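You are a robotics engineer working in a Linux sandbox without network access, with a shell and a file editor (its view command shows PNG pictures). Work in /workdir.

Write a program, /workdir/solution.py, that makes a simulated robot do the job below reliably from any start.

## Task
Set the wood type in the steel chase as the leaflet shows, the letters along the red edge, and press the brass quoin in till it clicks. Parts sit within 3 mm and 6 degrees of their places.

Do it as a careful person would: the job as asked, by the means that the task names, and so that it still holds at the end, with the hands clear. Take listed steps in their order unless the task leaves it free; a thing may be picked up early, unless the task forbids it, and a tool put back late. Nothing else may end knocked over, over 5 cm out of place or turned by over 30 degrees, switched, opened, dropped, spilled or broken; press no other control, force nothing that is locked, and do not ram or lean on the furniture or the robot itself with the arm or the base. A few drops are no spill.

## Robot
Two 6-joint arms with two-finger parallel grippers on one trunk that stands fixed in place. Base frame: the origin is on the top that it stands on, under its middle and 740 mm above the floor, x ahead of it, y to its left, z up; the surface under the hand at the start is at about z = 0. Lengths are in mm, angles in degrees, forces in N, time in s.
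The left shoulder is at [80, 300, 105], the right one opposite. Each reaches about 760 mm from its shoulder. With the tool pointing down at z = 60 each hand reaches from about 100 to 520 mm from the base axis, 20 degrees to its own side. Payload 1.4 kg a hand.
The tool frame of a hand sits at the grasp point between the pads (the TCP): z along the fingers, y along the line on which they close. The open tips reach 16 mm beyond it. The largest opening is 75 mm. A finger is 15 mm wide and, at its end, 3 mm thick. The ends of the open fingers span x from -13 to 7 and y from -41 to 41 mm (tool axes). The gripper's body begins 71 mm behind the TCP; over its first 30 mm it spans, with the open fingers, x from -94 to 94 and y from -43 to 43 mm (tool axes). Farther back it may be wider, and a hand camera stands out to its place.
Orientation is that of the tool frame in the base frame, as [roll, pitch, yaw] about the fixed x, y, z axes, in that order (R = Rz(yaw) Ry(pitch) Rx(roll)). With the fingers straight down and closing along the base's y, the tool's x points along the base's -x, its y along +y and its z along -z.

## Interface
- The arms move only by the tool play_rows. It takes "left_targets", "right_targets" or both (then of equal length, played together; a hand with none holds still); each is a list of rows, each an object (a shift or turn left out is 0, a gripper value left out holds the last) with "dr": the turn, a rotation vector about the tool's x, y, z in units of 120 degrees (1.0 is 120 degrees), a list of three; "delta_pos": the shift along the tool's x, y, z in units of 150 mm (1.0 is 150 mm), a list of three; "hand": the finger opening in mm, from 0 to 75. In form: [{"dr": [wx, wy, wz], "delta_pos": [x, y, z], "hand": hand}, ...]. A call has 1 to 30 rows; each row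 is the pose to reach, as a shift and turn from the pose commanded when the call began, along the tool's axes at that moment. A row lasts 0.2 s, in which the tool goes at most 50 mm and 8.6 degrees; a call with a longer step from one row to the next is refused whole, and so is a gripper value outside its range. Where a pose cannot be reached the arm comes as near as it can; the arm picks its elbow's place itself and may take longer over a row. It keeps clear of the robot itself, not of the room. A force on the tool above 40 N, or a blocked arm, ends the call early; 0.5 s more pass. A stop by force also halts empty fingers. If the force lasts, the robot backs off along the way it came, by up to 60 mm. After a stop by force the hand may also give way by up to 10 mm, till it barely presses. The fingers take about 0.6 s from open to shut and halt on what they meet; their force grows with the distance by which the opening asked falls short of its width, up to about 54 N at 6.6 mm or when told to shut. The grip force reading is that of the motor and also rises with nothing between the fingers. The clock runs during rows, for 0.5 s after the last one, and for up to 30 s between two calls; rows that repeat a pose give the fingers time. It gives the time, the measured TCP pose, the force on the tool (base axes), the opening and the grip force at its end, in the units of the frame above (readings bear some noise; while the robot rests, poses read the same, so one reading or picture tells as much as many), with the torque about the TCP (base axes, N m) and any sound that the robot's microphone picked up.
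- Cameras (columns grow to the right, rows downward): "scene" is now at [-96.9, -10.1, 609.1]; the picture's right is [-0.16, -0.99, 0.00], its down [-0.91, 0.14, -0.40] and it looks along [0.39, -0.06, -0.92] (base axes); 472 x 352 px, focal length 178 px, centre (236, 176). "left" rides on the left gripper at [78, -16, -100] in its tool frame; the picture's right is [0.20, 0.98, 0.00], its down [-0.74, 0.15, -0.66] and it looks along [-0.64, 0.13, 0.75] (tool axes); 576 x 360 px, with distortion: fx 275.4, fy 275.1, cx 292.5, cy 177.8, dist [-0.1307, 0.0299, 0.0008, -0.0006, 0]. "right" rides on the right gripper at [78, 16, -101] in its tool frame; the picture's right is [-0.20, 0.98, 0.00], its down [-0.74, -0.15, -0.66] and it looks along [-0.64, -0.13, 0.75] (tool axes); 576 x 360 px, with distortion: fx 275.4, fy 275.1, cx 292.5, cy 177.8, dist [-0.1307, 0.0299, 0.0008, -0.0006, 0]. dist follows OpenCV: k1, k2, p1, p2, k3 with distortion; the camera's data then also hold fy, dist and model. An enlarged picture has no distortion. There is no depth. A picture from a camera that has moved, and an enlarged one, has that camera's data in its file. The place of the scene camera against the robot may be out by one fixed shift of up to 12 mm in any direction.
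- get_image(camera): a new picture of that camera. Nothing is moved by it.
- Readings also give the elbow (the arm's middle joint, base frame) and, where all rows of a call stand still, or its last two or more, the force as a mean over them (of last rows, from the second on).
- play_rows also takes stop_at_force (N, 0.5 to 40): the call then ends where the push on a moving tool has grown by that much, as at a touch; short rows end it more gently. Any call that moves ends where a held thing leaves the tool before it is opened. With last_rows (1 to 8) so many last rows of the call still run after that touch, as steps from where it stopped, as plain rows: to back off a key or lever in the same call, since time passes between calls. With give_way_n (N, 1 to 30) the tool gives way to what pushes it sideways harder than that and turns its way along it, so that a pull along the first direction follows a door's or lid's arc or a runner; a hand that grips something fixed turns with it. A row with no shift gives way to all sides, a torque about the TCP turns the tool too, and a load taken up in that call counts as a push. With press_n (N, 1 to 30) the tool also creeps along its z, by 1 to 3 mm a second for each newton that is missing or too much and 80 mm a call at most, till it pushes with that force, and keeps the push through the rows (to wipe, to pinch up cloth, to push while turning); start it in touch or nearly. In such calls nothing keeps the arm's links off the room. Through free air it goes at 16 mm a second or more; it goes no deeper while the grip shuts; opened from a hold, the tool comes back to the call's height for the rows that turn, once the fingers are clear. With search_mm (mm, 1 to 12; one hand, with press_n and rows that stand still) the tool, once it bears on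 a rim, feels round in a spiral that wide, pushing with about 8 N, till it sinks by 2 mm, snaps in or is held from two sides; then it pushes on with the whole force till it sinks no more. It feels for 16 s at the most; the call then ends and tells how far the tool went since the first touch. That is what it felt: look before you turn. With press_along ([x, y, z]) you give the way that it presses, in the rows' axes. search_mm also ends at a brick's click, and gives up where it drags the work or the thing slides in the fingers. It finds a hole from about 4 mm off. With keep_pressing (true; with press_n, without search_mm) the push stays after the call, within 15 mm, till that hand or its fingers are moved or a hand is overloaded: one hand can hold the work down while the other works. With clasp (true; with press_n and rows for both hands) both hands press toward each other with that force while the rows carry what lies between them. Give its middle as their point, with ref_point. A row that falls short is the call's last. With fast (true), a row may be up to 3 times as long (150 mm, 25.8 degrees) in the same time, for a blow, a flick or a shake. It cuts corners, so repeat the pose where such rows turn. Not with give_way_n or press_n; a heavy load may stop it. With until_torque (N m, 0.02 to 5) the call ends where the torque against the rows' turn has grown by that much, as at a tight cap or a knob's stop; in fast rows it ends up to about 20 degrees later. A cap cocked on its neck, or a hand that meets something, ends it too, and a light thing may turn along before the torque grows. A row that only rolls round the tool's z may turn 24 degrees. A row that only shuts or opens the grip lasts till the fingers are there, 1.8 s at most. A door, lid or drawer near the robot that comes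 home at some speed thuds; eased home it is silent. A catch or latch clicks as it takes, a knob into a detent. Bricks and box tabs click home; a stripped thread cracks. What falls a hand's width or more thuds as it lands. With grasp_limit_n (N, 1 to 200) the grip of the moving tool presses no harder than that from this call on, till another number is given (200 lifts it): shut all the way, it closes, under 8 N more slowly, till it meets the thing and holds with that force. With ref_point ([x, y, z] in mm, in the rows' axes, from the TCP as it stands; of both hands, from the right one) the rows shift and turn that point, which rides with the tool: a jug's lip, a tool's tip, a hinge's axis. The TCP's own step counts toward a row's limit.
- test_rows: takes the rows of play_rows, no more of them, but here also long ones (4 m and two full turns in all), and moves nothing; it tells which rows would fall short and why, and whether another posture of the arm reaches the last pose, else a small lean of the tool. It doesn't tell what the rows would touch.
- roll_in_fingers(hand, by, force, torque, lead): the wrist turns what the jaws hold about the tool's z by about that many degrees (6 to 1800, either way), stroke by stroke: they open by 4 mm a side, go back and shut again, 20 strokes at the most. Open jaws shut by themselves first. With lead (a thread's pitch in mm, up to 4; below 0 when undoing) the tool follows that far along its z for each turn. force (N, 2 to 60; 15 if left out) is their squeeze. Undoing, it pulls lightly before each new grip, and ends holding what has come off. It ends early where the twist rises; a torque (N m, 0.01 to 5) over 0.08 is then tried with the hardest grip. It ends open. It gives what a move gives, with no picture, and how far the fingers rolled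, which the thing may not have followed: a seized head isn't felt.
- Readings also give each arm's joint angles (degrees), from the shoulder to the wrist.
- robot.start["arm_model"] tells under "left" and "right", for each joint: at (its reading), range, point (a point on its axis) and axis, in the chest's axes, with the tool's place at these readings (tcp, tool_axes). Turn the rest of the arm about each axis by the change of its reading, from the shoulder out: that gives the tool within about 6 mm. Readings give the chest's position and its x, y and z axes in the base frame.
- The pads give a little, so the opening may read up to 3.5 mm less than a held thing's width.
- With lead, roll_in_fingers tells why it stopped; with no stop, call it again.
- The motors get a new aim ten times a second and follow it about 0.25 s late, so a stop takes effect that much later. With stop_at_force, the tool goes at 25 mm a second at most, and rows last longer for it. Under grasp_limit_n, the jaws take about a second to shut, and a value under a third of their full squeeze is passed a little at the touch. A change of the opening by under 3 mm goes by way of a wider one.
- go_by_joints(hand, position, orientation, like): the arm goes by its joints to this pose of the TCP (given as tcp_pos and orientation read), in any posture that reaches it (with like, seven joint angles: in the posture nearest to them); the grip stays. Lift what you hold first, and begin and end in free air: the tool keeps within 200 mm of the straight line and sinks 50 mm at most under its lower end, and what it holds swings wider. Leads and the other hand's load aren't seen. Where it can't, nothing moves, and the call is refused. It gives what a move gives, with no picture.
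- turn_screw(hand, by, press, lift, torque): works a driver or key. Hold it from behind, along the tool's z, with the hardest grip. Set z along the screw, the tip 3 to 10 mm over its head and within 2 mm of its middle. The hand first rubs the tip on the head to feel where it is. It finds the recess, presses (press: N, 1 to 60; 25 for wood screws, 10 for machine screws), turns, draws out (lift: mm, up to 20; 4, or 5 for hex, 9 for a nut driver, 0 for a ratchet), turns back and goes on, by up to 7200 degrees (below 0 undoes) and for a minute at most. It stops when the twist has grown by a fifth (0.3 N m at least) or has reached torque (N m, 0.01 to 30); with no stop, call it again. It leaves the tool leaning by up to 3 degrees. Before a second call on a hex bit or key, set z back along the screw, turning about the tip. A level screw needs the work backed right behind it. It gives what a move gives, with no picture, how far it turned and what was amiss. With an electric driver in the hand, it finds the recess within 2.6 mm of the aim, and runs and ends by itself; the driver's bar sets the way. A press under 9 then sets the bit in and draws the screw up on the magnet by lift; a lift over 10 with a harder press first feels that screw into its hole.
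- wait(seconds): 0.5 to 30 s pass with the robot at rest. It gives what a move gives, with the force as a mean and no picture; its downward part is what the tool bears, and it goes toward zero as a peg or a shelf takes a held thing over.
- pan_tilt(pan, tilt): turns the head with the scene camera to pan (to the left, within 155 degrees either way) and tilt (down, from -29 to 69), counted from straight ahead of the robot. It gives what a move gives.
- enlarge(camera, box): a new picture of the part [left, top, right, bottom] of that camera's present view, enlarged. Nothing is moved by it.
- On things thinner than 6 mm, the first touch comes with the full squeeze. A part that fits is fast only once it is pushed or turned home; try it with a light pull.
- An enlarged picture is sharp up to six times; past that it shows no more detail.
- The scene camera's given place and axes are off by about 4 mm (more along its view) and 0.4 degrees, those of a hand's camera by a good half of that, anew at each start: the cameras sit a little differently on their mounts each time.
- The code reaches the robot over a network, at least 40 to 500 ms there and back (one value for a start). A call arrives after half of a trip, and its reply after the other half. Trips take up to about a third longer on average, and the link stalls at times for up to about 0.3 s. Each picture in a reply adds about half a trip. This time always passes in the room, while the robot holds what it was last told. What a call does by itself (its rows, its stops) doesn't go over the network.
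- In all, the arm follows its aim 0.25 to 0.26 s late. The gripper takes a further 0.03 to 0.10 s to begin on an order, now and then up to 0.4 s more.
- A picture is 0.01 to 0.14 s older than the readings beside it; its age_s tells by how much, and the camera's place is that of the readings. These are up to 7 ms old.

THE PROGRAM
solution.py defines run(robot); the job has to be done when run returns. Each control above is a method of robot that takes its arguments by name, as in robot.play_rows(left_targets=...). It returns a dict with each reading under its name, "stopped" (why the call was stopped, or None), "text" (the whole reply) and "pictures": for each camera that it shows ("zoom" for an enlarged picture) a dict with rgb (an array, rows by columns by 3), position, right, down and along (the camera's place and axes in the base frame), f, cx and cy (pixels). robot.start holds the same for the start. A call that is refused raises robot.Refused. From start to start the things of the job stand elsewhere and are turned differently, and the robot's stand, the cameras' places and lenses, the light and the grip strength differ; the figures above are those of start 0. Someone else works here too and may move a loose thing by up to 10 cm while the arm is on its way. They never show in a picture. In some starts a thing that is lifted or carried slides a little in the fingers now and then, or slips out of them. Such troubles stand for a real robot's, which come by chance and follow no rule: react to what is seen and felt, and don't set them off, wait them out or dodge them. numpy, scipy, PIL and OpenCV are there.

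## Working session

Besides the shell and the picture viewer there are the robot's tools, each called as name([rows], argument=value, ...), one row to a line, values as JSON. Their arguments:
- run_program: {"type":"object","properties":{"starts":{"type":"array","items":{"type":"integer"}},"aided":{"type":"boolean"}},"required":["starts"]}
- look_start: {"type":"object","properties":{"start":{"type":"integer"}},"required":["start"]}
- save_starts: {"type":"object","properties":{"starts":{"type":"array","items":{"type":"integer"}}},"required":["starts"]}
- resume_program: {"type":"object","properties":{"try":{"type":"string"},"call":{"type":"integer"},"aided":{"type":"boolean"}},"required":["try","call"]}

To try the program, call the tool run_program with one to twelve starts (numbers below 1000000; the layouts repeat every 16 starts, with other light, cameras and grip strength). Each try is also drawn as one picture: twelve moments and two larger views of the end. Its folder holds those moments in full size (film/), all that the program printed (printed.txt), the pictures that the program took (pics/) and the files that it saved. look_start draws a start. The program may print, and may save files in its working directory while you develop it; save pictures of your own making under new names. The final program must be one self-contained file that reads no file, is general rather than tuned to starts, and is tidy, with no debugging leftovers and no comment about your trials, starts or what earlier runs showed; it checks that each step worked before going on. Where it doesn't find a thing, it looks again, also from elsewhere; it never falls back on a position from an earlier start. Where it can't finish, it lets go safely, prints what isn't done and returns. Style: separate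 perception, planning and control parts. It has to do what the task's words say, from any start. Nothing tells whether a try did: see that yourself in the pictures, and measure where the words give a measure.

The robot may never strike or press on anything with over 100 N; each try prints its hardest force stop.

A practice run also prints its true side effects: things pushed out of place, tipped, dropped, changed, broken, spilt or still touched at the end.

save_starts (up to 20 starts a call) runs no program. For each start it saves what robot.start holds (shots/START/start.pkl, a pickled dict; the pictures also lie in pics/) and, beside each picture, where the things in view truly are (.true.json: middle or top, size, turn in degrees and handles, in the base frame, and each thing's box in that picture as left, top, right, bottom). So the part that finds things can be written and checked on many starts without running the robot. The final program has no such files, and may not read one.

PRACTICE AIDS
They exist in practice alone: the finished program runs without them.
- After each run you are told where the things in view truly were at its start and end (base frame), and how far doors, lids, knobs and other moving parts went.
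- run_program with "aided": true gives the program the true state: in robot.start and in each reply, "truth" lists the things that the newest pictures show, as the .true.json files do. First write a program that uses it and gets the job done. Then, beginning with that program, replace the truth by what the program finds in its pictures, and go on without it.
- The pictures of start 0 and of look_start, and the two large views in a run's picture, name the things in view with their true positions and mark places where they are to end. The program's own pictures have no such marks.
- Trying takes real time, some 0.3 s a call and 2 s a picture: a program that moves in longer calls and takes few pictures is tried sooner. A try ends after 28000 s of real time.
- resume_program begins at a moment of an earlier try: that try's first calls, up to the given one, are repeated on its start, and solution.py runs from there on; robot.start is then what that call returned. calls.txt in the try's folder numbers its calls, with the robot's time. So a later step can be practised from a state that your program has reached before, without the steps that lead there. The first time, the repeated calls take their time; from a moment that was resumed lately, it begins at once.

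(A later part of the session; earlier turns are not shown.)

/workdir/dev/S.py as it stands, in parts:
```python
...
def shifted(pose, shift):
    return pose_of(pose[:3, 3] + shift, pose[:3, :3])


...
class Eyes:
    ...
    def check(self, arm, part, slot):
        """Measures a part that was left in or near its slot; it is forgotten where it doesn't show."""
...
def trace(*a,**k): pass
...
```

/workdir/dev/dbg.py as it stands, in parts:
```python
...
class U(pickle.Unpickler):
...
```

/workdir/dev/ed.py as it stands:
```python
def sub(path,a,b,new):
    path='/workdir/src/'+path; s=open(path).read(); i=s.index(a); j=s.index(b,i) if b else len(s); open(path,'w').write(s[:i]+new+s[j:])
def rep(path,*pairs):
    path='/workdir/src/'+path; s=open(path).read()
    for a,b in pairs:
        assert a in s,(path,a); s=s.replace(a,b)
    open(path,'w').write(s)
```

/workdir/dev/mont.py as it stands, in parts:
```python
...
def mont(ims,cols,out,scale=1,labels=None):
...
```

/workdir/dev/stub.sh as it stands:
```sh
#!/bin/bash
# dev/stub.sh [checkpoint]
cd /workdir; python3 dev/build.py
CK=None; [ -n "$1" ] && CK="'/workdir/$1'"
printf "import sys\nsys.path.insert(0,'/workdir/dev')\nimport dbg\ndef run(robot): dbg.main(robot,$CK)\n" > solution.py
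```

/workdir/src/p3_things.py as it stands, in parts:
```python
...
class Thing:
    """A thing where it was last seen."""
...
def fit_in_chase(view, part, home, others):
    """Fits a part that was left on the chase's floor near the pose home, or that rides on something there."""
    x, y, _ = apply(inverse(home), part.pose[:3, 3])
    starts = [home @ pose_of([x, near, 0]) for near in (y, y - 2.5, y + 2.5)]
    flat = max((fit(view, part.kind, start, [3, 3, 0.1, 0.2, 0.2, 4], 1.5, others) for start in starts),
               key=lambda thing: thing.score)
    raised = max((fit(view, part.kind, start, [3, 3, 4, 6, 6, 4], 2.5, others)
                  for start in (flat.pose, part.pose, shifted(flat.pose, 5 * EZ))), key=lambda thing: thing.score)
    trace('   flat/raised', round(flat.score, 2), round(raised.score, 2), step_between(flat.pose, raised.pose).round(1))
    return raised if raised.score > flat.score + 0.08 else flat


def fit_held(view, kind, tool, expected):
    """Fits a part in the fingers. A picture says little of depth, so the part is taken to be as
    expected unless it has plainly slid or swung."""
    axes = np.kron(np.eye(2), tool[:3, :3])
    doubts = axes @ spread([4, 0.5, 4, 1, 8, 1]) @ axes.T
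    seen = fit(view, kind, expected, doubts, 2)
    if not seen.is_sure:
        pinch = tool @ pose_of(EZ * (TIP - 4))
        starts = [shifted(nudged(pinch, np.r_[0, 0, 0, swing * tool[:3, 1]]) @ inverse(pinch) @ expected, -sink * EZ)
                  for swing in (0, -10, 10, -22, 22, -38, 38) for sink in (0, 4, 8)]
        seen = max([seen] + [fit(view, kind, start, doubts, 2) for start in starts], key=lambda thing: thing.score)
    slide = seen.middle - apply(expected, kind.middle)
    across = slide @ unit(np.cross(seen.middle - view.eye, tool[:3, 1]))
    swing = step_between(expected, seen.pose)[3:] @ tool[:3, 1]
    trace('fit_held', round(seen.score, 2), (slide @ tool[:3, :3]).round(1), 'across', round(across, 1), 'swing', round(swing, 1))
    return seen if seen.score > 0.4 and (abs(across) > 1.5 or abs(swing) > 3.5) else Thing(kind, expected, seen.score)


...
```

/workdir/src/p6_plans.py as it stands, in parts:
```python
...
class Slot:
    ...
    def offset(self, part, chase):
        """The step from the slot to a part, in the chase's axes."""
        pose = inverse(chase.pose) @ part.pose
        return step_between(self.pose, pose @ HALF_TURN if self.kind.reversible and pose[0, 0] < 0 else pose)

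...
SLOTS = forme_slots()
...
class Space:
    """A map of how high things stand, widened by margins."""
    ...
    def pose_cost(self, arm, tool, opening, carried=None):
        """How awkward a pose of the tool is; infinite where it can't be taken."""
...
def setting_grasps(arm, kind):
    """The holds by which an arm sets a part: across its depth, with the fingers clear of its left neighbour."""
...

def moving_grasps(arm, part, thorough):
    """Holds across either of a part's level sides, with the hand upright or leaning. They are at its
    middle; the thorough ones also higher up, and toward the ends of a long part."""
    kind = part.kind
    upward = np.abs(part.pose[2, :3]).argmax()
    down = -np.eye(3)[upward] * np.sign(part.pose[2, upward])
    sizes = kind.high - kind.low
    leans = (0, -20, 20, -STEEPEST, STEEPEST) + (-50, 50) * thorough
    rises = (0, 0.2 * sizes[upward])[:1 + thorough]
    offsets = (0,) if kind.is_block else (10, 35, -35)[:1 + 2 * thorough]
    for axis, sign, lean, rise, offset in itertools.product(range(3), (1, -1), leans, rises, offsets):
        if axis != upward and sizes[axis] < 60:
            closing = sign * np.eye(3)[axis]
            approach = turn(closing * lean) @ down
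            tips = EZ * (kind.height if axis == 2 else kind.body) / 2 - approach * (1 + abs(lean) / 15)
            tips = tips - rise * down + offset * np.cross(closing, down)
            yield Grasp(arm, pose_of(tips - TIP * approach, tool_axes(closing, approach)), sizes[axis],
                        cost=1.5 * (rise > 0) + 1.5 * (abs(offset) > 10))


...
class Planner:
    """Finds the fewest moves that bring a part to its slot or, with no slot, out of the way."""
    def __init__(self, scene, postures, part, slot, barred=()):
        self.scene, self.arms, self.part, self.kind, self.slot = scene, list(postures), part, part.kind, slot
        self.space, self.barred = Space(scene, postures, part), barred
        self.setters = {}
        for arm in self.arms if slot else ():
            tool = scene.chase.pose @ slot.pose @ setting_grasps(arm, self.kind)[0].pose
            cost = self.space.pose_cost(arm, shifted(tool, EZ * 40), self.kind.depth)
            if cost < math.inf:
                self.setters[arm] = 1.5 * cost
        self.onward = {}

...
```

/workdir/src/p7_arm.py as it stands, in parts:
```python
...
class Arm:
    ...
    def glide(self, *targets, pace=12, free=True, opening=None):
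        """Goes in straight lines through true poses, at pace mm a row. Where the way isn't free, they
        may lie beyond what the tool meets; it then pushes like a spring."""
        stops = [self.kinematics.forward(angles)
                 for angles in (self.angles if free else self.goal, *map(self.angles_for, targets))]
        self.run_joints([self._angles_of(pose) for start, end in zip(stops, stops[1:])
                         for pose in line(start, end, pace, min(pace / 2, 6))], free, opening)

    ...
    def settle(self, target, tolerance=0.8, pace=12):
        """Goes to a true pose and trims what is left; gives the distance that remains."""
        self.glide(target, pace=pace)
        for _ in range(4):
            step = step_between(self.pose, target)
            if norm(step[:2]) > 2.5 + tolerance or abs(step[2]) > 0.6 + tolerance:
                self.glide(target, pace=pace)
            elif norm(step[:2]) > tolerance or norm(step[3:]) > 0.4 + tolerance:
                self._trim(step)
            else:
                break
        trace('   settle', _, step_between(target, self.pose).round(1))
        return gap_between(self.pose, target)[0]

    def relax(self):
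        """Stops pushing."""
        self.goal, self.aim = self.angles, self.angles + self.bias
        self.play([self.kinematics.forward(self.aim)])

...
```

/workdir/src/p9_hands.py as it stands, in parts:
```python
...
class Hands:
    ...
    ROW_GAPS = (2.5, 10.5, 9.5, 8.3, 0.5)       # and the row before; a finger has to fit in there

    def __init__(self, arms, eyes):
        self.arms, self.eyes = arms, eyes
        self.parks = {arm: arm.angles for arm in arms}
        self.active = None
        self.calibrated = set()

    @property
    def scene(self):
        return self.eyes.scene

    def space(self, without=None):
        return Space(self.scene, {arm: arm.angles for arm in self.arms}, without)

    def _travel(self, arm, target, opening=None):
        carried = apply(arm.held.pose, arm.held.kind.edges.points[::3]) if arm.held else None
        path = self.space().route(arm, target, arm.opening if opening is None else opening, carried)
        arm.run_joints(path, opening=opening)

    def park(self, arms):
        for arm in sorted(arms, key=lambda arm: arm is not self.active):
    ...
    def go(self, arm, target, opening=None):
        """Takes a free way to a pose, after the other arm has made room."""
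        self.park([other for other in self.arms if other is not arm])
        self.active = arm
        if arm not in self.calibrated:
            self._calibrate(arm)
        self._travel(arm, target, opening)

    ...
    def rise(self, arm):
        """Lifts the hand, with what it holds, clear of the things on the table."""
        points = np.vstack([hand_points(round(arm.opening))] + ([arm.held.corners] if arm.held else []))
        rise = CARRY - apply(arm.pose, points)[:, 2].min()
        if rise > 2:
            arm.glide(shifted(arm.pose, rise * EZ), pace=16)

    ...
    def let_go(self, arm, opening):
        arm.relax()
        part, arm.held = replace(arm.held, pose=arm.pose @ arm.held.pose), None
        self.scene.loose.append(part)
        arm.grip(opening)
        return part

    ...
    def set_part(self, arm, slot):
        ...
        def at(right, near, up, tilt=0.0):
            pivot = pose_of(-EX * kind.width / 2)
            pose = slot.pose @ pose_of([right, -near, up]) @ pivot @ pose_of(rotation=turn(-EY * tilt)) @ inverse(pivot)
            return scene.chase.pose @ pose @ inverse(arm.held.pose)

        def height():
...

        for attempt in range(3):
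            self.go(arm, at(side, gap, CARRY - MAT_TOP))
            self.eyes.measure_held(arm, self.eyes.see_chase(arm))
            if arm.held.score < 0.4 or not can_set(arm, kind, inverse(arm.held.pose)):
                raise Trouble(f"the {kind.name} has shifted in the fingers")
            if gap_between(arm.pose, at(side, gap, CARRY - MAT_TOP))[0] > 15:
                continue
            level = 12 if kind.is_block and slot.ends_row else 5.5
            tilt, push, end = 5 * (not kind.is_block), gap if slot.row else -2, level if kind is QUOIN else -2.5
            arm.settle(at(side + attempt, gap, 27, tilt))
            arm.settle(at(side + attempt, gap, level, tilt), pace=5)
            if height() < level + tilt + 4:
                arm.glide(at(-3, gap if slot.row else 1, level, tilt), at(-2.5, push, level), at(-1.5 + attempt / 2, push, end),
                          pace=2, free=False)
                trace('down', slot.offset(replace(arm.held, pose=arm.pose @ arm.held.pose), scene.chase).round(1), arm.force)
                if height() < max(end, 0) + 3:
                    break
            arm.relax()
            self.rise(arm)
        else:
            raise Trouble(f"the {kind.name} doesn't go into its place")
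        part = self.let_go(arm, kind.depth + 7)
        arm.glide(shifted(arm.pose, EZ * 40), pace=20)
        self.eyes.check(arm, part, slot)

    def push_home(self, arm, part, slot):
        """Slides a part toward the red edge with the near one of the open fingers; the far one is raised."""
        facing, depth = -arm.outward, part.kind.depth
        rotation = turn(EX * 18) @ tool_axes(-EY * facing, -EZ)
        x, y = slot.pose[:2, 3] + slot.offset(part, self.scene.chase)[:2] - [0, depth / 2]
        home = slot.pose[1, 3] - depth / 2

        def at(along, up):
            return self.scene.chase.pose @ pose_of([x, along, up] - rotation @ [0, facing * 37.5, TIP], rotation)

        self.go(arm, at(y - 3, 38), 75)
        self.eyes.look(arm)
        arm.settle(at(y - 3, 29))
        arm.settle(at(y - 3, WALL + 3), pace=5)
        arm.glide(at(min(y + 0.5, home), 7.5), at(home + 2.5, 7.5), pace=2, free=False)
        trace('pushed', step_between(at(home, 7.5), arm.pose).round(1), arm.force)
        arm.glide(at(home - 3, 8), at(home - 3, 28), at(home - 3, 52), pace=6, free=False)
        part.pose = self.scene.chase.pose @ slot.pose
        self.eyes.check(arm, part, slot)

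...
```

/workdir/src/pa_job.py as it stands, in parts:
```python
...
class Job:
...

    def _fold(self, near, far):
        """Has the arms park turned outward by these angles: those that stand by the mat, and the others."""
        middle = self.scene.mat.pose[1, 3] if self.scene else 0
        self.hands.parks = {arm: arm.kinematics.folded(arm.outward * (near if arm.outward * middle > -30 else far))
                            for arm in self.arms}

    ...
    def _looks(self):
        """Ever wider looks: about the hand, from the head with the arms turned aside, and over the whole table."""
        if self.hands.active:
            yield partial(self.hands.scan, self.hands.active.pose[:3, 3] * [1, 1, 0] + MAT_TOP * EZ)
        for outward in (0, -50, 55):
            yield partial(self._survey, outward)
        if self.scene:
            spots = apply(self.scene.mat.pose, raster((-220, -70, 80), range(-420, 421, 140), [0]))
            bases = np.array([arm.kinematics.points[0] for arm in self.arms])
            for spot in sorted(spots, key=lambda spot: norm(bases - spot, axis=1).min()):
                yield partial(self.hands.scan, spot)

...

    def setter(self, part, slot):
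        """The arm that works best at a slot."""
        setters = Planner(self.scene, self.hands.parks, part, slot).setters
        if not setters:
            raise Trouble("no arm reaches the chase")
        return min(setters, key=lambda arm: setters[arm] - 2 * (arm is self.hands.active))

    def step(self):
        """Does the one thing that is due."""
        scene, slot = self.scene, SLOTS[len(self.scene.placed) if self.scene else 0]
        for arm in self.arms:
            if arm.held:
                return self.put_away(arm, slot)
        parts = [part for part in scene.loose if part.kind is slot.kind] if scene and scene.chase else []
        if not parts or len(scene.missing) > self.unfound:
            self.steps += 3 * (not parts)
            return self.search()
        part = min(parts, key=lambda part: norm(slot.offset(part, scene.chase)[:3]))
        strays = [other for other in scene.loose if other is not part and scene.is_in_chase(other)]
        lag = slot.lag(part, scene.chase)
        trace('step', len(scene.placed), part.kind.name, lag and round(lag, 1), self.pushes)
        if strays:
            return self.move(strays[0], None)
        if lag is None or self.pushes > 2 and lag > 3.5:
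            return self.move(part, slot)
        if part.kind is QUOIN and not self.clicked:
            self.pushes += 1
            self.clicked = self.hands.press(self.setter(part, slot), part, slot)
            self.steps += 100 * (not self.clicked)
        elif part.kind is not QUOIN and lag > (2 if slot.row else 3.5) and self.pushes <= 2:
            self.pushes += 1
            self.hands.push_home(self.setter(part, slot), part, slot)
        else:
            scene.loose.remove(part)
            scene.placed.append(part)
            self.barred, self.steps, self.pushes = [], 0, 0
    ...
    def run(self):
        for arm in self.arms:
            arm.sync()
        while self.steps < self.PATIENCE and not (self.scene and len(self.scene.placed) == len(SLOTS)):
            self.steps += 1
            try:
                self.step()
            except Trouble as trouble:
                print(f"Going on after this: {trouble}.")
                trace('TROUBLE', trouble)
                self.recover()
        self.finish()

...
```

```bash
cd /workdir; sed -n 40,64p runs/016_start3/trace.txt | cut -c1-150; grep -E "\] chase" runs/016_start3/trace.txt | awk '{printf "%s%s %s %s %s %s | ",$1,$3,$4,$5,$6,$7}'; echo; grep -E "fit_held" runs/016_start3/trace.txt | cut -c1-80; grep -A12 -E "^\[453\] TROUBLE" runs/016_start3/trace.txt | cut -c1-120; grep -E "scan|survey|failed" runs/016_start3/trace.txt | cut -c1-100 | head -40; cat dev/mont.py
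```

```text
[71] look right (array([-0.6,  0.7, -0.1]), True) 
[71] chase 0.7 [-0.06  0.06  0.    0.    0.    0.  ] #7
[72] fit_held 0.86 [-0.2  0.   0.8] across -0.3 swing -0.4 
[72] held Y 0.86 27.1 #8
[77]    settle 3 [ 0.1  0.1 -1.1  0.  -0.2  0.2] 
[82]    settle 3 [ 0.4  1.   1.1  0.2 -0.1  0. ] 
[83] down [-3.2  0.5  6.   0.2  0.3  0.2] [-0.2  0.3  2.6] 
[87] look right (array([ 0.4, -0.3, -0. ]), True) 
[87] chase 0.7 [-0.02 -0.07  0.    0.    0.   -0.02] #9
[88] fit_held 0.85 [-0.2  0.1  0.9] across -0.3 swing -0.4 
[88] held Y 0.85 27.1 #10
[89]    settle 0 [-0.5 -0.6 -0.8 -0.1  0.1 -0. ] 
[93]    settle 3 [ 0.4 -0.3  0.3  0.3 -0.2  0. ] 
[94] down [-1.6  0.3  0.2  0.1  0.1  0.1] [1.4 2.4 0.8] 
[98] look right (array([ 0.2, -0.1,  0.1]), True) 
[98] chase 0.7 [ 0.06 -0.    0.    0.    0.    0.19] #11
[99]    flat/raised 0.91 0.92 [ 0.1 -0.1  0.8  1.1 -0.6 -0.3] 
[99] check Y 0.91 [ 0.6 -0.5  0.   0.   0.1 -0.1] #12
[99] step 0 Y 0.5 0 
[99] step 1 K None 0 
[99] == move K [217. 261.  16.] left [331. 139.  16.] 6.7 lean 0 
[103] fingers left [ 3.   0.6 -1.4] 
[104] look left (array([6.7, 6.2, 1.9]), np.True_) 
[106] look left (array([ 1.9,  1.5, -1.6]), np.True_) 
[107] inspect K 0.89 [ 0.1  0.1  0.  -0.   0.   0.3] #13
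[58]0.68 [0.49 0.1 0. 0. | [71]0.7 [-0.06 0.06 0. 0. | [87]0.7 [-0.02 -0.07 0. 0. | [98]0.7 [ 0.06 -0. 0. | [133]0.73 [-0.05 0.04 -0. -0. | [145]0.71 [ 0.09 -0.09 0. | [160]0.74 [-0.07 0.21 0. -0. | [173]0.71 [ 0.05 0.55 0. | [185]0.7 [-0.25 -0.69 0. 0. | [197]0.73 [ 0.09 0.04 0. | [214]0.79 [ 0.09 0.09 0. | [228]0.78 [ 0.09 -0.04 0. | [242]0.76 [-0.15 0.15 0. 0. | [255]0.78 [ 0.05 -0.06 0. | [266]0.69 [ 0.03 -0.33 0. | [291]0.69 [-0.02 0.06 0. 0. | [301]0.68 [-0. -0.12 0. 0. | [316]0.76 [-0.17 0.45 -0. -0. | [332]0.66 [ 0.32 -0.2 0. | [340]0.66 [ 0.12 0.11 0. | [350]0.73 [-0.2 0.06 0. 0. | [362]0.67 [ 0.05 0.8 -0. | [374]0.66 [-0.02 -0.89 -0. -0. | [382]0.72 [-0.06 -0.33 -0. 0. | [394]0.69 [-0.08 0.49 -0. -0. | [405]0.67 [ 0.09 -0.4 -0. | [415]0.75 [ 0.04 0.05 -0. | [427]0.73 [-0.05 0.23 -0. 0. | [440]0.73 [-0.11 0.07 -0. 0. | [452]0.78 [-0.02 0.72 0. -0. | 
[40] fit_held 0.88 [ 0.8  0.2 -0.9] across -0.2 swing -1.2 
[59] fit_held 0.86 [-0.1 -0.2  0.6] across -0.3 swing -0.5 
[72] fit_held 0.86 [-0.2  0.   0.8] across -0.3 swing -0.4 
[88] fit_held 0.85 [-0.2  0.1  0.9] across -0.3 swing -0.4 
[118] fit_held 0.89 [-0.  -0.  -0.6] across 0.4 swing -1.4 
[134] fit_held 0.91 [ 0.5 -0.2 -2.1] across 0.8 swing -1.6 
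[161] fit_held 0.9 [-0.  -0.  -1.4] across 0.8 swing -1.5 
[186] fit_held 0.89 [-0.3 -0.1 -1. ] across 0.8 swing -1.4 
[215] fit_held 0.89 [ 1.  -0.2 -1.7] across 0.2 swing -1.5 
[243] fit_held 0.9 [-0.3  0.1 -1.4] across 1.1 swing -1.3 
[267] fit_held 0.72 [-0.6  0.3 -3.7] across 2.7 swing -1.5 
[271] fit_held 0.84 [-0.3 -0.1  1.5] across -0.7 swing 0.8 
[292] fit_held 0.73 [ 1.2  0.2 -1.8] across 0.1 swing 0.3 
[333] fit_held 0.88 [-0.8  0.1  0. ] across 0.6 swing 0.2 
[363] fit_held 0.86 [ 0.2 -0.2 -1.7] across 0.9 swing 0.4 
[395] fit_held 0.9 [ 0.1  0.  -0.4] across 0.1 swing -0.5 
[428] fit_held 0.74 [ 0.5 -0.4 -3.1] across 1.5 swing -1.8 
[453] TROUBLE no hand can take hold of the strip 
[457] look left (array([ 0.4, -1. , -0.1]), True) 
[458] seed [243. -67.  20.] 0.21 strip 0.02 [261. -15.  36.] 90 
[458] scan [273.   0.   6.] 1 ['strip'] #82
[476] survey 15 ['strip'] #83
[494] survey 15 ['strip'] #84
[512] survey 15 ['strip'] #85
[514] look left (array([ 0. , -1. ,  0.2]), True) 
[515] scan [101. 419.   6.] 1 ['strip'] #86
[518] look right NOT LOCATED 
[519] scan [ 101. -421.    6.] 1 ['strip'] #87
[523] look left (array([0.4, 0.1, 0.4]), True) 
[524] scan [ 101. -141.    6.] 1 ['strip'] #88
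[20] survey 15 [] #1
[458] scan [273.   0.   6.] 1 ['strip'] #82
[476] survey 15 ['strip'] #83
[494] survey 15 ['strip'] #84
[512] survey 15 ['strip'] #85
[515] scan [101. 419.   6.] 1 ['strip'] #86
[519] scan [ 101. -421.    6.] 1 ['strip'] #87
[524] scan [ 101. -141.    6.] 1 ['strip'] #88
[524] look failed the left arm has no free way 
[528] scan [ 251. -281.    6.] 1 ['strip'] #89
[532] scan [251. 279.   6.] 1 ['strip'] #90
[535] scan [251. 419.   6.] 1 ['strip'] #91
[539] scan [ 251. -421.    6.] 1 ['strip'] #92
[542] scan [ 251. -141.    6.] 1 ['strip'] #93
[546] scan [251. 139.   6.] 1 ['strip'] #94
[549] scan [101.  -1.   6.] 1 ['strip'] #95
[553] scan [ 401. -281.    6.] 1 ['strip'] #96
[557] scan [401. 279.   6.] 1 ['strip'] #97
[560] scan [251.  -1.   6.] 1 ['strip'] #98
[563] scan [401. 419.   6.] 1 ['strip'] #99
[567] scan [ 401. -421.    6.] 1 ['strip'] #100
[570] scan [ 401. -141.    6.] 1 ['strip'] #101
[574] scan [401. 139.   6.] 1 ['strip'] #102
[578] scan [401.  -1.   6.] 1 ['strip'] #103
[581] scan [380. -50.   6.] 1 ['strip'] #104
[599] survey 15 ['strip'] #105
[617] survey 15 ['strip'] #106
[635] survey 15 ['strip'] #107
[638] scan [101. 419.   6.] 1 ['strip'] #108
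[642] scan [ 101. -421.    6.] 1 ['strip'] #109
[646] scan [ 101. -141.    6.] 1 ['strip'] #110
[646] look failed the left arm has no free way 
[650] scan [ 251. -281.    6.] 1 ['strip'] #111
[654] scan [251. 279.   6.] 1 ['strip'] #112
[657] scan [251. 419.   6.] 1 ['strip'] #113
[661] scan [ 251. -421.    6.] 1 ['strip'] #114
[664] scan [ 251. -141.    6.] 1 ['strip'] #115
[668] scan [251. 139.   6.] 1 ['strip'] #116
[671] scan [101.  -1.   6.] 1 ['strip'] #117
[675] scan [ 401. -281.    6.] 1 ['strip'] #118
import sys,cv2,numpy as np
def mont(ims,cols,out,scale=1,labels=None):
    h=max(i.shape[0] for i in ims); w=max(i.shape[1] for i in ims)
    rows=(len(ims)+cols-1)//cols
    M=np.zeros((rows*h,cols*w,3),np.uint8)
    for k,i in enumerate(ims):
        if i.ndim==2: i=cv2.cvtColor(i,cv2.COLOR_GRAY2BGR)
        i=i.copy()
        if labels: cv2.putText(i,str(labels[k]),(3,14),0,.45,(0,0,255),1)
        M[k//cols*h:k//cols*h+i.shape[0],k%cols*w:k%cols*w+i.shape[1]]=i
    if scale!=1: M=cv2.resize(M,None,fx=scale,fy=scale,interpolation=cv2.INTER_AREA if scale<1 else cv2.INTER_CUBIC)
    cv2.imwrite(out,M)
if __name__=='__main__':
    f=sys.argv[4:]
    mont([cv2.imread(x) for x in f],int(sys.argv[2]),sys.argv[1],float(sys.argv[3]),[x.split('/')[-1][:-4] for x in f])
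```

```bash
cd /workdir; cat > dev/m.py <<'E'
import sys,cv2
from mont import mont
d=sys.argv[1]; ims=[cv2.resize(im,(576,round(im.shape[0]*576/im.shape[1]))) if len(sys.argv)>3 else im for n in sys.argv[2:] for im in [cv2.imread(f'/workdir/runs/{d}/dbg/{int(n):03d}.jpg')]]
H=max(i.shape[0] for i in ims); ims=[cv2.copyMakeBorder(i,0,H-i.shape[0],0,0,cv2.BORDER_CONSTANT) for i in ims]
mont(ims,min(2,len(ims)),'/workdir/pics/a.png',1)
E
python3 dev/m.py 016_start3 50 53 79 81
```

```text
(no output)
```

View /workdir/pics/a.png

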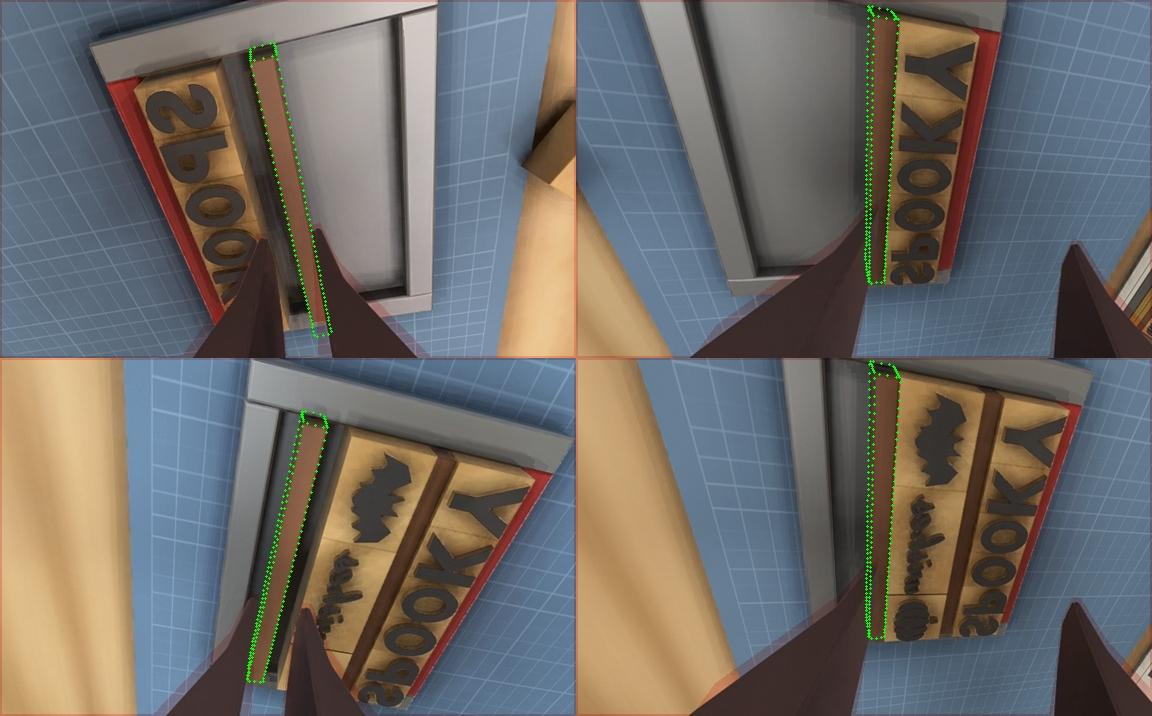

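```bash
cd /workdir; cat > dev/ck.py <<'E'
import sys,glob,os; sys.path.insert(0,'/workdir/dev')
import dbg; from S import *
def load(f): return dbg.U(open(f,'rb')).load()
if __name__=='__main__':
    for f in sorted(glob.glob(f'/workdir/runs/{sys.argv[1]}/ck/*.pkl'),key=lambda f:int(os.path.basename(f)[:-4]))[:int(sys.argv[2])]:
        j=load(f); a=j.hands.active
        if a: print(os.path.basename(f),a.side,a.bias,a.band,(a.aim-a.angles),a.senses)
E
python3 dev/ck.py 016_start3 22; sed -n 60,70p runs/016_start3/calls.txt | cut -c1-250
```

```text
45.pkl right [-0.01  0.21 -0.36  0.09  0.01  0.19] [0.22 0.56 0.59 0.3  0.24 0.31] [-0.01 -0.27 -0.96  0.47  0.08 -0.06] [-0.03 -1.   -1.    1.    0.42 -1.  ]
99.pkl right [ 0.01 -0.21 -0.52  0.35 -0.05  0.02] [0.18 0.62 0.57 0.29 0.21 0.24] [-0.03  0.84 -1.76  0.93  0.23 -0.12] [-1.    1.   -1.    1.    0.95 -1.  ]
123.pkl left [ 0.07  0.16 -0.34  0.22 -0.11  0.15] [0.22 0.47 0.55 0.35 0.23 0.33] [-0.17 -0.27 -1.2   0.74 -0.32 -0.16] [-1. -1. -1.  1. -1. -1.]
146.pkl left [ 0.02  0.   -0.21  0.03 -0.1   0.  ] [0.16 0.58 0.49 0.25 0.28 0.38] [-0.09 -1.02 -0.4   0.16  0.28 -0.2 ] [-1.   -1.   -1.    1.    0.88 -1.  ]
174.pkl left [ 0.07 -0.13 -0.13 -0.09  0.12  0.19] [0.22 0.59 0.49 0.31 0.21 0.27] [-0.12 -0.85 -0.48  0.31  0.16 -0.07] [-1.   -1.   -1.    1.   -0.46 -1.  ]
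198.pkl right [ 0.09 -0.34  0.2  -0.1   0.07  0.05] [0.21 0.66 0.47 0.33 0.22 0.24] [ 0.03 -0.76 -0.37 -0.05 -0.08 -0.09] [-1.   -1.   -1.    1.   -0.97 -1.  ]
202.pkl left [-0.02 -0.22 -0.12  0.01 -0.07  0.15] [0.24 0.56 0.49 0.28 0.24 0.26] [-0.35  0.37  0.22 -0.23 -0.61  0.29] [-1.  1.  1. -1. -1.  1.]
229.pkl left [-0.07  0.03 -0.2   0.06  0.01 -0.01] [0.2  0.61 0.51 0.3  0.22 0.28] [-0.25  0.43 -0.4   0.59 -0.05 -0.28] [-1.    1.   -1.    1.   -0.91 -1.  ]
256.pkl right [ 0.04 -0.18 -0.03  0.05  0.03  0.01] [0.21 0.62 0.38 0.27 0.17 0.24] [-0.04 -0.63 -0.69  0.33  0.15 -0.15] [-1.   -1.   -1.    1.    0.46 -1.  ]
268.pkl right [ 0.12  0.08 -0.22  0.11  0.03  0.35] [0.21 0.54 0.44 0.31 0.24 0.27] [ 0.01 -0.21  0.19  0.06 -0.07  0.29] [-1.  1. -1.  1. -1.  1.]
276.pkl right [-0.08 -0.32  0.09 -0.   -0.16  0.01] [0.27 0.57 0.47 0.29 0.25 0.32] [-0.39 -0.95 -0.34  0.24  0.04 -0.49] [-1. -1. -1.  1.  1. -1.]
302.pkl right [-0.05 -0.1  -0.06  0.04  0.01 -0.09] [0.15 0.63 0.44 0.26 0.26 0.31] [-0.13 -0.46 -0.89  0.39 -0.2  -0.36] [-1. -1. -1.  1. -1. -1.]
306.pkl left [ 0.16  0.04 -0.2   0.06  0.06  0.22] [0.21 0.68 0.58 0.22 0.23 0.29] [ 0.57  0.67 -0.75 -0.06  0.4  -0.01] [ 1.  1. -1. -1.  1. -1.]
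317.pkl left [ 0.04 -0.02 -0.26  0.09  0.    0.03] [0.22 0.67 0.57 0.26 0.28 0.3 ] [ 0.11 -0.87 -0.88  0.77  0.39 -0.09] [-1.  -1.  -1.   1.   0.6 -1. ]
341.pkl right [-0.09 -0.31 -0.16  0.04  0.04 -0.04] [0.19 0.57 0.42 0.17 0.19 0.26] [-0.22 -0.53 -1.2   0.36  0.19 -0.28] [-1.   -1.   -1.    1.    0.88 -1.  ]
351.pkl right [ 0.   -0.28  0.07 -0.15  0.19 -0.03] [0.21 0.63 0.48 0.23 0.23 0.24] [ 0.04 -0.58 -1.07  0.73  0.01 -0.1 ] [-0.65 -1.   -1.    1.   -0.91 -0.82]
375.pkl left [ 0.08 -0.03 -0.12  0.07  0.08 -0.07] [0.29 0.6  0.56 0.31 0.27 0.33] [-0.07 -1.2  -0.1   0.03  0.4  -0.33] [-1.   -1.   -1.    1.    0.61 -1.  ]
383.pkl left [ 0.03 -0.01 -0.26  0.16  0.12  0.06] [0.28 0.62 0.52 0.29 0.3  0.28] [ 0.04 -0.99 -0.49  0.33  0.48 -0.09] [-1.   -1.   -1.    1.    0.64 -1.  ]
406.pkl left [-0.04 -0.   -0.27  0.02 -0.03 -0.16] [0.2  0.61 0.6  0.33 0.25 0.25] [-0.18 -0.79 -0.69  0.32  0.17 -0.3 ] [-1.   -1.   -1.    1.    0.39 -1.  ]
416.pkl left [ 0.03 -0.1  -0.19  0.07 -0.01 -0.21] [0.2  0.57 0.62 0.36 0.27 0.27] [ 0.03 -0.46 -1.54  0.89  0.43 -0.18] [-1.   -1.   -1.    1.    0.75 -1.  ]
60 85.0 s play_rows
61 86.1 s play_rows
62 87.3 s play_rows
63 88.4 s play_rows
64 89.5 s play_rows
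65 91.5 s play_rows
66 92.6 s play_rows
67 95.8 s play_rows
68 96.8 s play_rows
69 98.4 s play_rows
70 99.6 s play_rows
```

```bash
cd /workdir; python3 - <<'E'
import sys; sys.path.insert(0,'dev')
from ed import *
rep('p3_things.py',('''    return raised if raised.score > flat.score + 0.08 else flat''','''    return raised if raised.score > flat.score + 0.08 and flat.score < (0.85 if part.kind.is_block else 0.52) else flat'''),
('(abs(across) > 1.5 or abs(swing) > 3.5) else Thing(kind, expected, seen.score)','moved else Thing(kind, expected, seen.score)'),
('''    trace('fit_held\'''','''    moved = abs(across) > (1.8 if kind.is_block else 3.2) or abs(swing) > 3.5
    trace('fit_held\''''))
rep('p7_arm.py',('abs(step[2]) > 0.6 + tolerance','abs(step[2]) > 1 + tolerance'))
sub('p9_hands.py','''            level = 12 if''','''            arm.relax()
            self.rise(arm)
        else''','''            level = 12 if kind.is_block and slot.ends_row else 5.5
            tilt, push = 5 * (not kind.is_block), gap if slot.row else -2
            arm.settle(at(side + attempt, gap, 27, tilt))
            arm.settle(at(side + attempt, gap, level, tilt), pace=5)
            if height() < level + tilt + 4:
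                arm.glide(at(-3, gap if slot.row else 1, level, tilt), at(-2.5, push, level), at(-1.5, push, -4),
                          pace=2, free=False)
                for right, up in ((-2.5, -9), (0, -14)):
                    if height() > (7 if kind is QUOIN else 1.5):
                        trace('deeper', round(height(), 1), arm.force)
                        arm.glide(at(right, push, up), pace=2, free=False)
                trace('down', slot.offset(replace(arm.held, pose=arm.pose @ arm.held.pose), scene.chase).round(1), arm.force)
                if height() < (9 if kind is QUOIN else 3.5):
                    break
''')
rep('p9_hands.py',('''    def push_home(self''','''    def look_into(self, arm, slot):
        """Looks whether a part that went missing stands in its slot."""
        part = Thing(slot.kind, self.scene.chase.pose @ slot.pose)
        self.go(arm, shifted(part.pose @ setting_grasps(arm, slot.kind)[0].pose, EZ * 45), 75)
        self.scene.loose.append(part)
        self.eyes.check(arm, part, slot)

    def push_home(self'''))
rep('pa_job.py',('''        for outward in (0, -50, 55):''','''            if self.slot.kind in self.scene.missing:
                yield lambda: self.hands.look_into(self.setter(), self.slot)
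        for outward in (0, -50, 55):'''),
('''    def _fold(self''','''    @property
    def slot(self):
        """The slot that is due; None when all are filled."""
        return next(iter(SLOTS[len(self.scene.placed) if self.scene else 0:]), None)

    def _fold(self'''),
('''    def setter(self, part, slot):
        """The arm that works best at a slot."""
        setters = Planner(self.scene, self.hands.parks, part, slot).setters
''','''    def setter(self):
        """The arm that works best at the slot that is due."""
        setters = setting_costs(Space(self.scene, self.hands.parks), self.scene.chase, self.arms, self.slot)
'''),('self.setter(part, slot)','self.setter()'),('self.scene, SLOTS[len(self.scene.placed) if self.scene else 0]','self.scene, self.slot'),
('not (self.scene and len(self.scene.placed) == len(SLOTS))','self.slot'),('3 * (not parts)','6 * (not parts)'),
('        if self.hands.active:\n            yield','        if self.hands.active and self.scene.chase:\n            yield'))
rep('p6_plans.py',('''        self.setters = {}
        for arm in self.arms if slot else ():
            tool = scene.chase.pose @ slot.pose @ setting_grasps(arm, self.kind)[0].pose
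            cost = self.space.pose_cost(arm, shifted(tool, EZ * 40), self.kind.depth)
            if cost < math.inf:
                self.setters[arm] = 1.5 * cost
''','''        self.setters = setting_costs(self.space, scene.chase, self.arms, slot) if slot else {}
'''),('''def moving_grasps(''','''def setting_costs(space, chase, arms, slot):
    """How awkward a slot is for each arm that reaches it."""
    tools = {arm: shifted(chase.pose @ slot.pose @ setting_grasps(arm, slot.kind)[0].pose, EZ * 45) for arm in arms}
    costs = {arm: 1.5 * space.pose_cost(arm, tool, slot.kind.depth) for arm, tool in tools.items()}
    return {arm: cost for arm, cost in costs.items() if cost < math.inf}


def moving_grasps('''))
E
dev/stub.sh runs/016_start3/ck/441.pkl
```

```text
(no output)
```

resume_program(try="runs/016_start3", call=441, aided=true)

```text
start 3: the program ran to its end; ended at 725 s after 57 calls; force stops 0; side effects: none; picture: runs/017_start3/film.png
truly, at the start (base frame, mm): letter y block middle [292.0, -177.0, 18.0], turned -9.0 degrees; letter k block middle [211.0, 257.0, 18.0], turned 167.0 degrees; letter o block middle [382.0, -312.0, 18.0], turned -150.0 degrees; letter o block middle [367.0, 46.0, 18.0], turned 156.0 degrees; letter p block middle [296.0, 404.0, 15.0], turned 152.0 degrees; letter s block middle [386.0, -193.0, 18.0], turned -127.0 degrees; bat block middle [442.0, -229.0, 18.0], turned -83.0 degrees; word block middle [252.0, 172.0, 18.0], turned 63.0 degrees; pumpkin block middle [147.0, -1.0, 15.0], turned -41.0 degrees; spacing strip middle [403.0, 197.0, 15.0], turned 2.0 degrees; spacing strip middle [142.0, -193.0, 12.0], turned -67.0 degrees; spring quoin middle [234.0, 330.0, 16.0], turned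 16.0 degrees; type project board middle [315.0, -5.0, 3.0], turned -90.0 degrees; steel chase middle [265.0, -5.0, 12.0], turned -90.0 degrees; type leaflet middle [582.0, 1.0, 133.0], turned -89.0 degrees
truly, at the end (base frame, mm): letter y block middle [296.0, 44.0, 21.0], turned -90.0 degrees; letter k block middle [296.0, 22.0, 21.0], turned -90.0 degrees; letter o block middle [296.0, -19.0, 21.0], turned -90.0 degrees; letter o block middle [296.0, 1.0, 21.0], turned 90.0 degrees; letter p block middle [296.0, -38.0, 21.0], turned -90.0 degrees; letter s block middle [296.0, -56.0, 21.0], turned -90.0 degrees; bat block middle [259.0, 38.0, 21.0], turned -90.0 degrees; word block middle [259.0, -7.0, 21.0], turned -90.0 degrees; pumpkin block middle [259.0, -50.0, 21.0], turned -90.0 degrees; spacing strip middle [240.0, -5.0, 18.0], turned -90.0 degrees; spacing strip middle [278.0, -5.0, 18.0], turned -90.0 degrees; spring quoin middle [228.0, -5.0, 19.0], turned -90.0 degrees; steel chase middle [266.0, -5.0, 12.0], turned -90.0 degrees; type project board middle [315.0, -5.0, 3.0], turned -90.0 degrees
Not done. Not set: quoin
calls 498 cpu 2
```

```bash
cd /workdir; cat runs/017_start3/trace.txt | cut -c1-170; ls runs/017_start3/dbg; python3 dev/m.py 017_start3 3 5 7 9
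```

```text
[441] step 10 strip 7.9 0 
[443] look left (array([-0.3,  0.4,  0. ]), True) 
[444]    settle 0 [-0.1 -0.6 -0.4 -0.3 -0.2  0.1] 
[448]    settle 3 [-0.4 -0.2 -0.2  0.  -0.1 -0. ] 
[449] pushed [ 0.5 -0.5  1.1 -0.1  0.3 -0.2] [-0.5  1.6  0.1] 
[451] look left (array([ 0.9,  0.1, -0.2]), True) 
[451] chase 0.78 [-0.02  0.69 -0.   -0.    0.    0.18] #1
[452]    flat/raised 0.66 0.76 [-0.2  1.1  2.5  2.7 -0.8 -0. ] 
[452] check strip 0.66 [ 1.1  0.4 -0.   0.1  0.   0.3] #2
[452] step 10 strip -0.4 1 
[452] step 11 quoin None 0 
[452] == move quoin [240. 334.  16.] left set 4.2 lean 0 
[454] look left (array([-0.1, -0.1,  0. ]), True) 
[455] inspect quoin 0.66 [ 0.6  0.3  0.  -0.  -0.  -0.3] #3
[457]    settle 0 [-1.   0.4  0.8  0.1  0.3 -0. ] 
[460]    settle 2 [-0.3 -0.7  0.2 -0.3 -0.3 -0.1] 
[461] gripped 13.0 14 55.1 
[464] look left (array([-0.3, -0.7, -0.3]), True) 
[464] chase 0.76 [ 0.15 -0.8  -0.    0.    0.   -0.  ] #4
[465] fit_held 0.82 [0.2 0.1 1. ] across -0.8 swing 1.0 
[465] held quoin 0.82 12.9 #5
[468]    settle 2 [0.3 0.6 0.2 0.2 0.1 0.1] 
[472]    settle 3 [ 0.2  0.2  0.2 -0.  -0.1 -0.2] 
[473] down [ 0.9 -0.6  2.   0.3 -0.8 -0.1] [ 0.3 -1.4  3.7] 
[477] look left (array([0.4, 0.5, 0.2]), True) 
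[477] chase 0.74 [-0.12  0.12 -0.    0.    0.   -0.25] #6
[478]    flat/raised 0.76 0.83 [-1.3  1.5  3.6  2.   2.4  0.2] 
[478] check quoin 0.76 [ 0.5 -0.7  0.   0.   0.   0.3] #7
[478] step 11 quoin 0.7 0 
[482]    settle 2 [-0.5  0.5 -1.   0.2 -0.1 -0.2] 
[483] press 0 [ 0.7 -1.5  0.7 -0.1 -0.2 -0.1] [0.4 0.  1.2] [-0.02  0.62  0.45 -0.32  0.15 -0.2 ] [0.01, -0.03, 0.02] [] 
[484] press 6 [ 1.  -2.1 -0.3 -0.2 -0.2 -0.2] [ 0.4 -0.3  5.3] [ 0.02  0.82  1.34 -1.32  0.19  0.06] [0.02, 0.0, 0.06] [] 
[485] press 12 [ 1.  -2.  -0.9 -0.2 -0.3 -0.2] [ 0.4 -2.1 10.1] [ 0.13  1.18  2.07 -2.36  0.1   0.24] [0.02, 0.01, -0.02] [] 
[486] press 18 [ 0.7 -2.  -1.2 -0.4 -0.7 -0.2] [ 0.9 -1.6 11.6] [ 0.16  1.87  2.41 -3.05 -0.22  0.13] [0.05, 0.05, -0.03] [] 
[487] press 24 [ 0.5 -1.7 -1.6 -0.5 -1.1 -0.2] [ 0.4 -1.6 14.6] [ 0.01  2.53  2.78 -3.81 -0.54 -0.02] [0.08, 0.0, 0.01] [] 
[488] press 30 [ 0.8 -1.5 -2.  -0.7 -1.3 -0.2] [-0.7 -2.  17.2] [ 0.04  3.18  3.18 -4.6  -0.63  0.  ] [0.13, 0.03, 0.03] [] 
[489] press 36 [ 0.4 -1.9 -2.2 -1.  -1.7 -0.3] [-1.  -0.6 19.7] [-0.13  4.06  3.31 -5.08 -0.83 -0.07] [0.12, 0.03, -0.01] [] 
[490] press 42 [ 0.7 -1.5 -2.7 -1.1 -2.  -0.1] [-1.9 -1.4 22.5] [-0.15  4.71  3.67 -5.88 -1.07 -0.19] [0.17, 0.02, 0.0] [] 
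[491] press 48 [ 1.  -1.2 -3.2 -1.2 -2.2 -0.1] [-1.3  0.  25.5] [-0.14  5.36  4.04 -6.73 -1.21 -0.19] [0.18, 0.04, 0.02] [] 
[492] press 54 [ 0.6 -0.2 -4.3 -1.1 -2.3 -0.1] [-2.4  0.2 27.2] [-0.18  5.99  4.28 -7.65 -1.35 -0.22] [0.19, 0.03, 0.0] [] 
[493] press 60 [ 0.3  0.4 -5.6 -1.  -2.3 -0.1] [-2.1  0.3 30.2] [-0.19  6.52  4.63 -8.62 -1.39 -0.22] [0.22, 0.02, 0.0] [] 
[496] look left (array([ 0.2, -0.3,  0. ]), True) 
[496] chase 0.7 [ 0.35  0.84 -0.    0.    0.    0.22] #8
[497]    flat/raised 0.73 0.8 [-0.1 -0.1  2.8 -0.8 -0.7 -0.1] 
[497] check quoin 0.73 [ 1.2 -1.1  0.   0.   0.   0. ] #9
001.jpg
001.pkl
002.jpg
002.pkl
003.jpg
003.pkl
004.jpg
004.pkl
005.jpg
005.pkl
006.jpg
006.pkl
007.jpg
007.pkl
008.jpg
008.pkl
009.jpg
009.pkl
```

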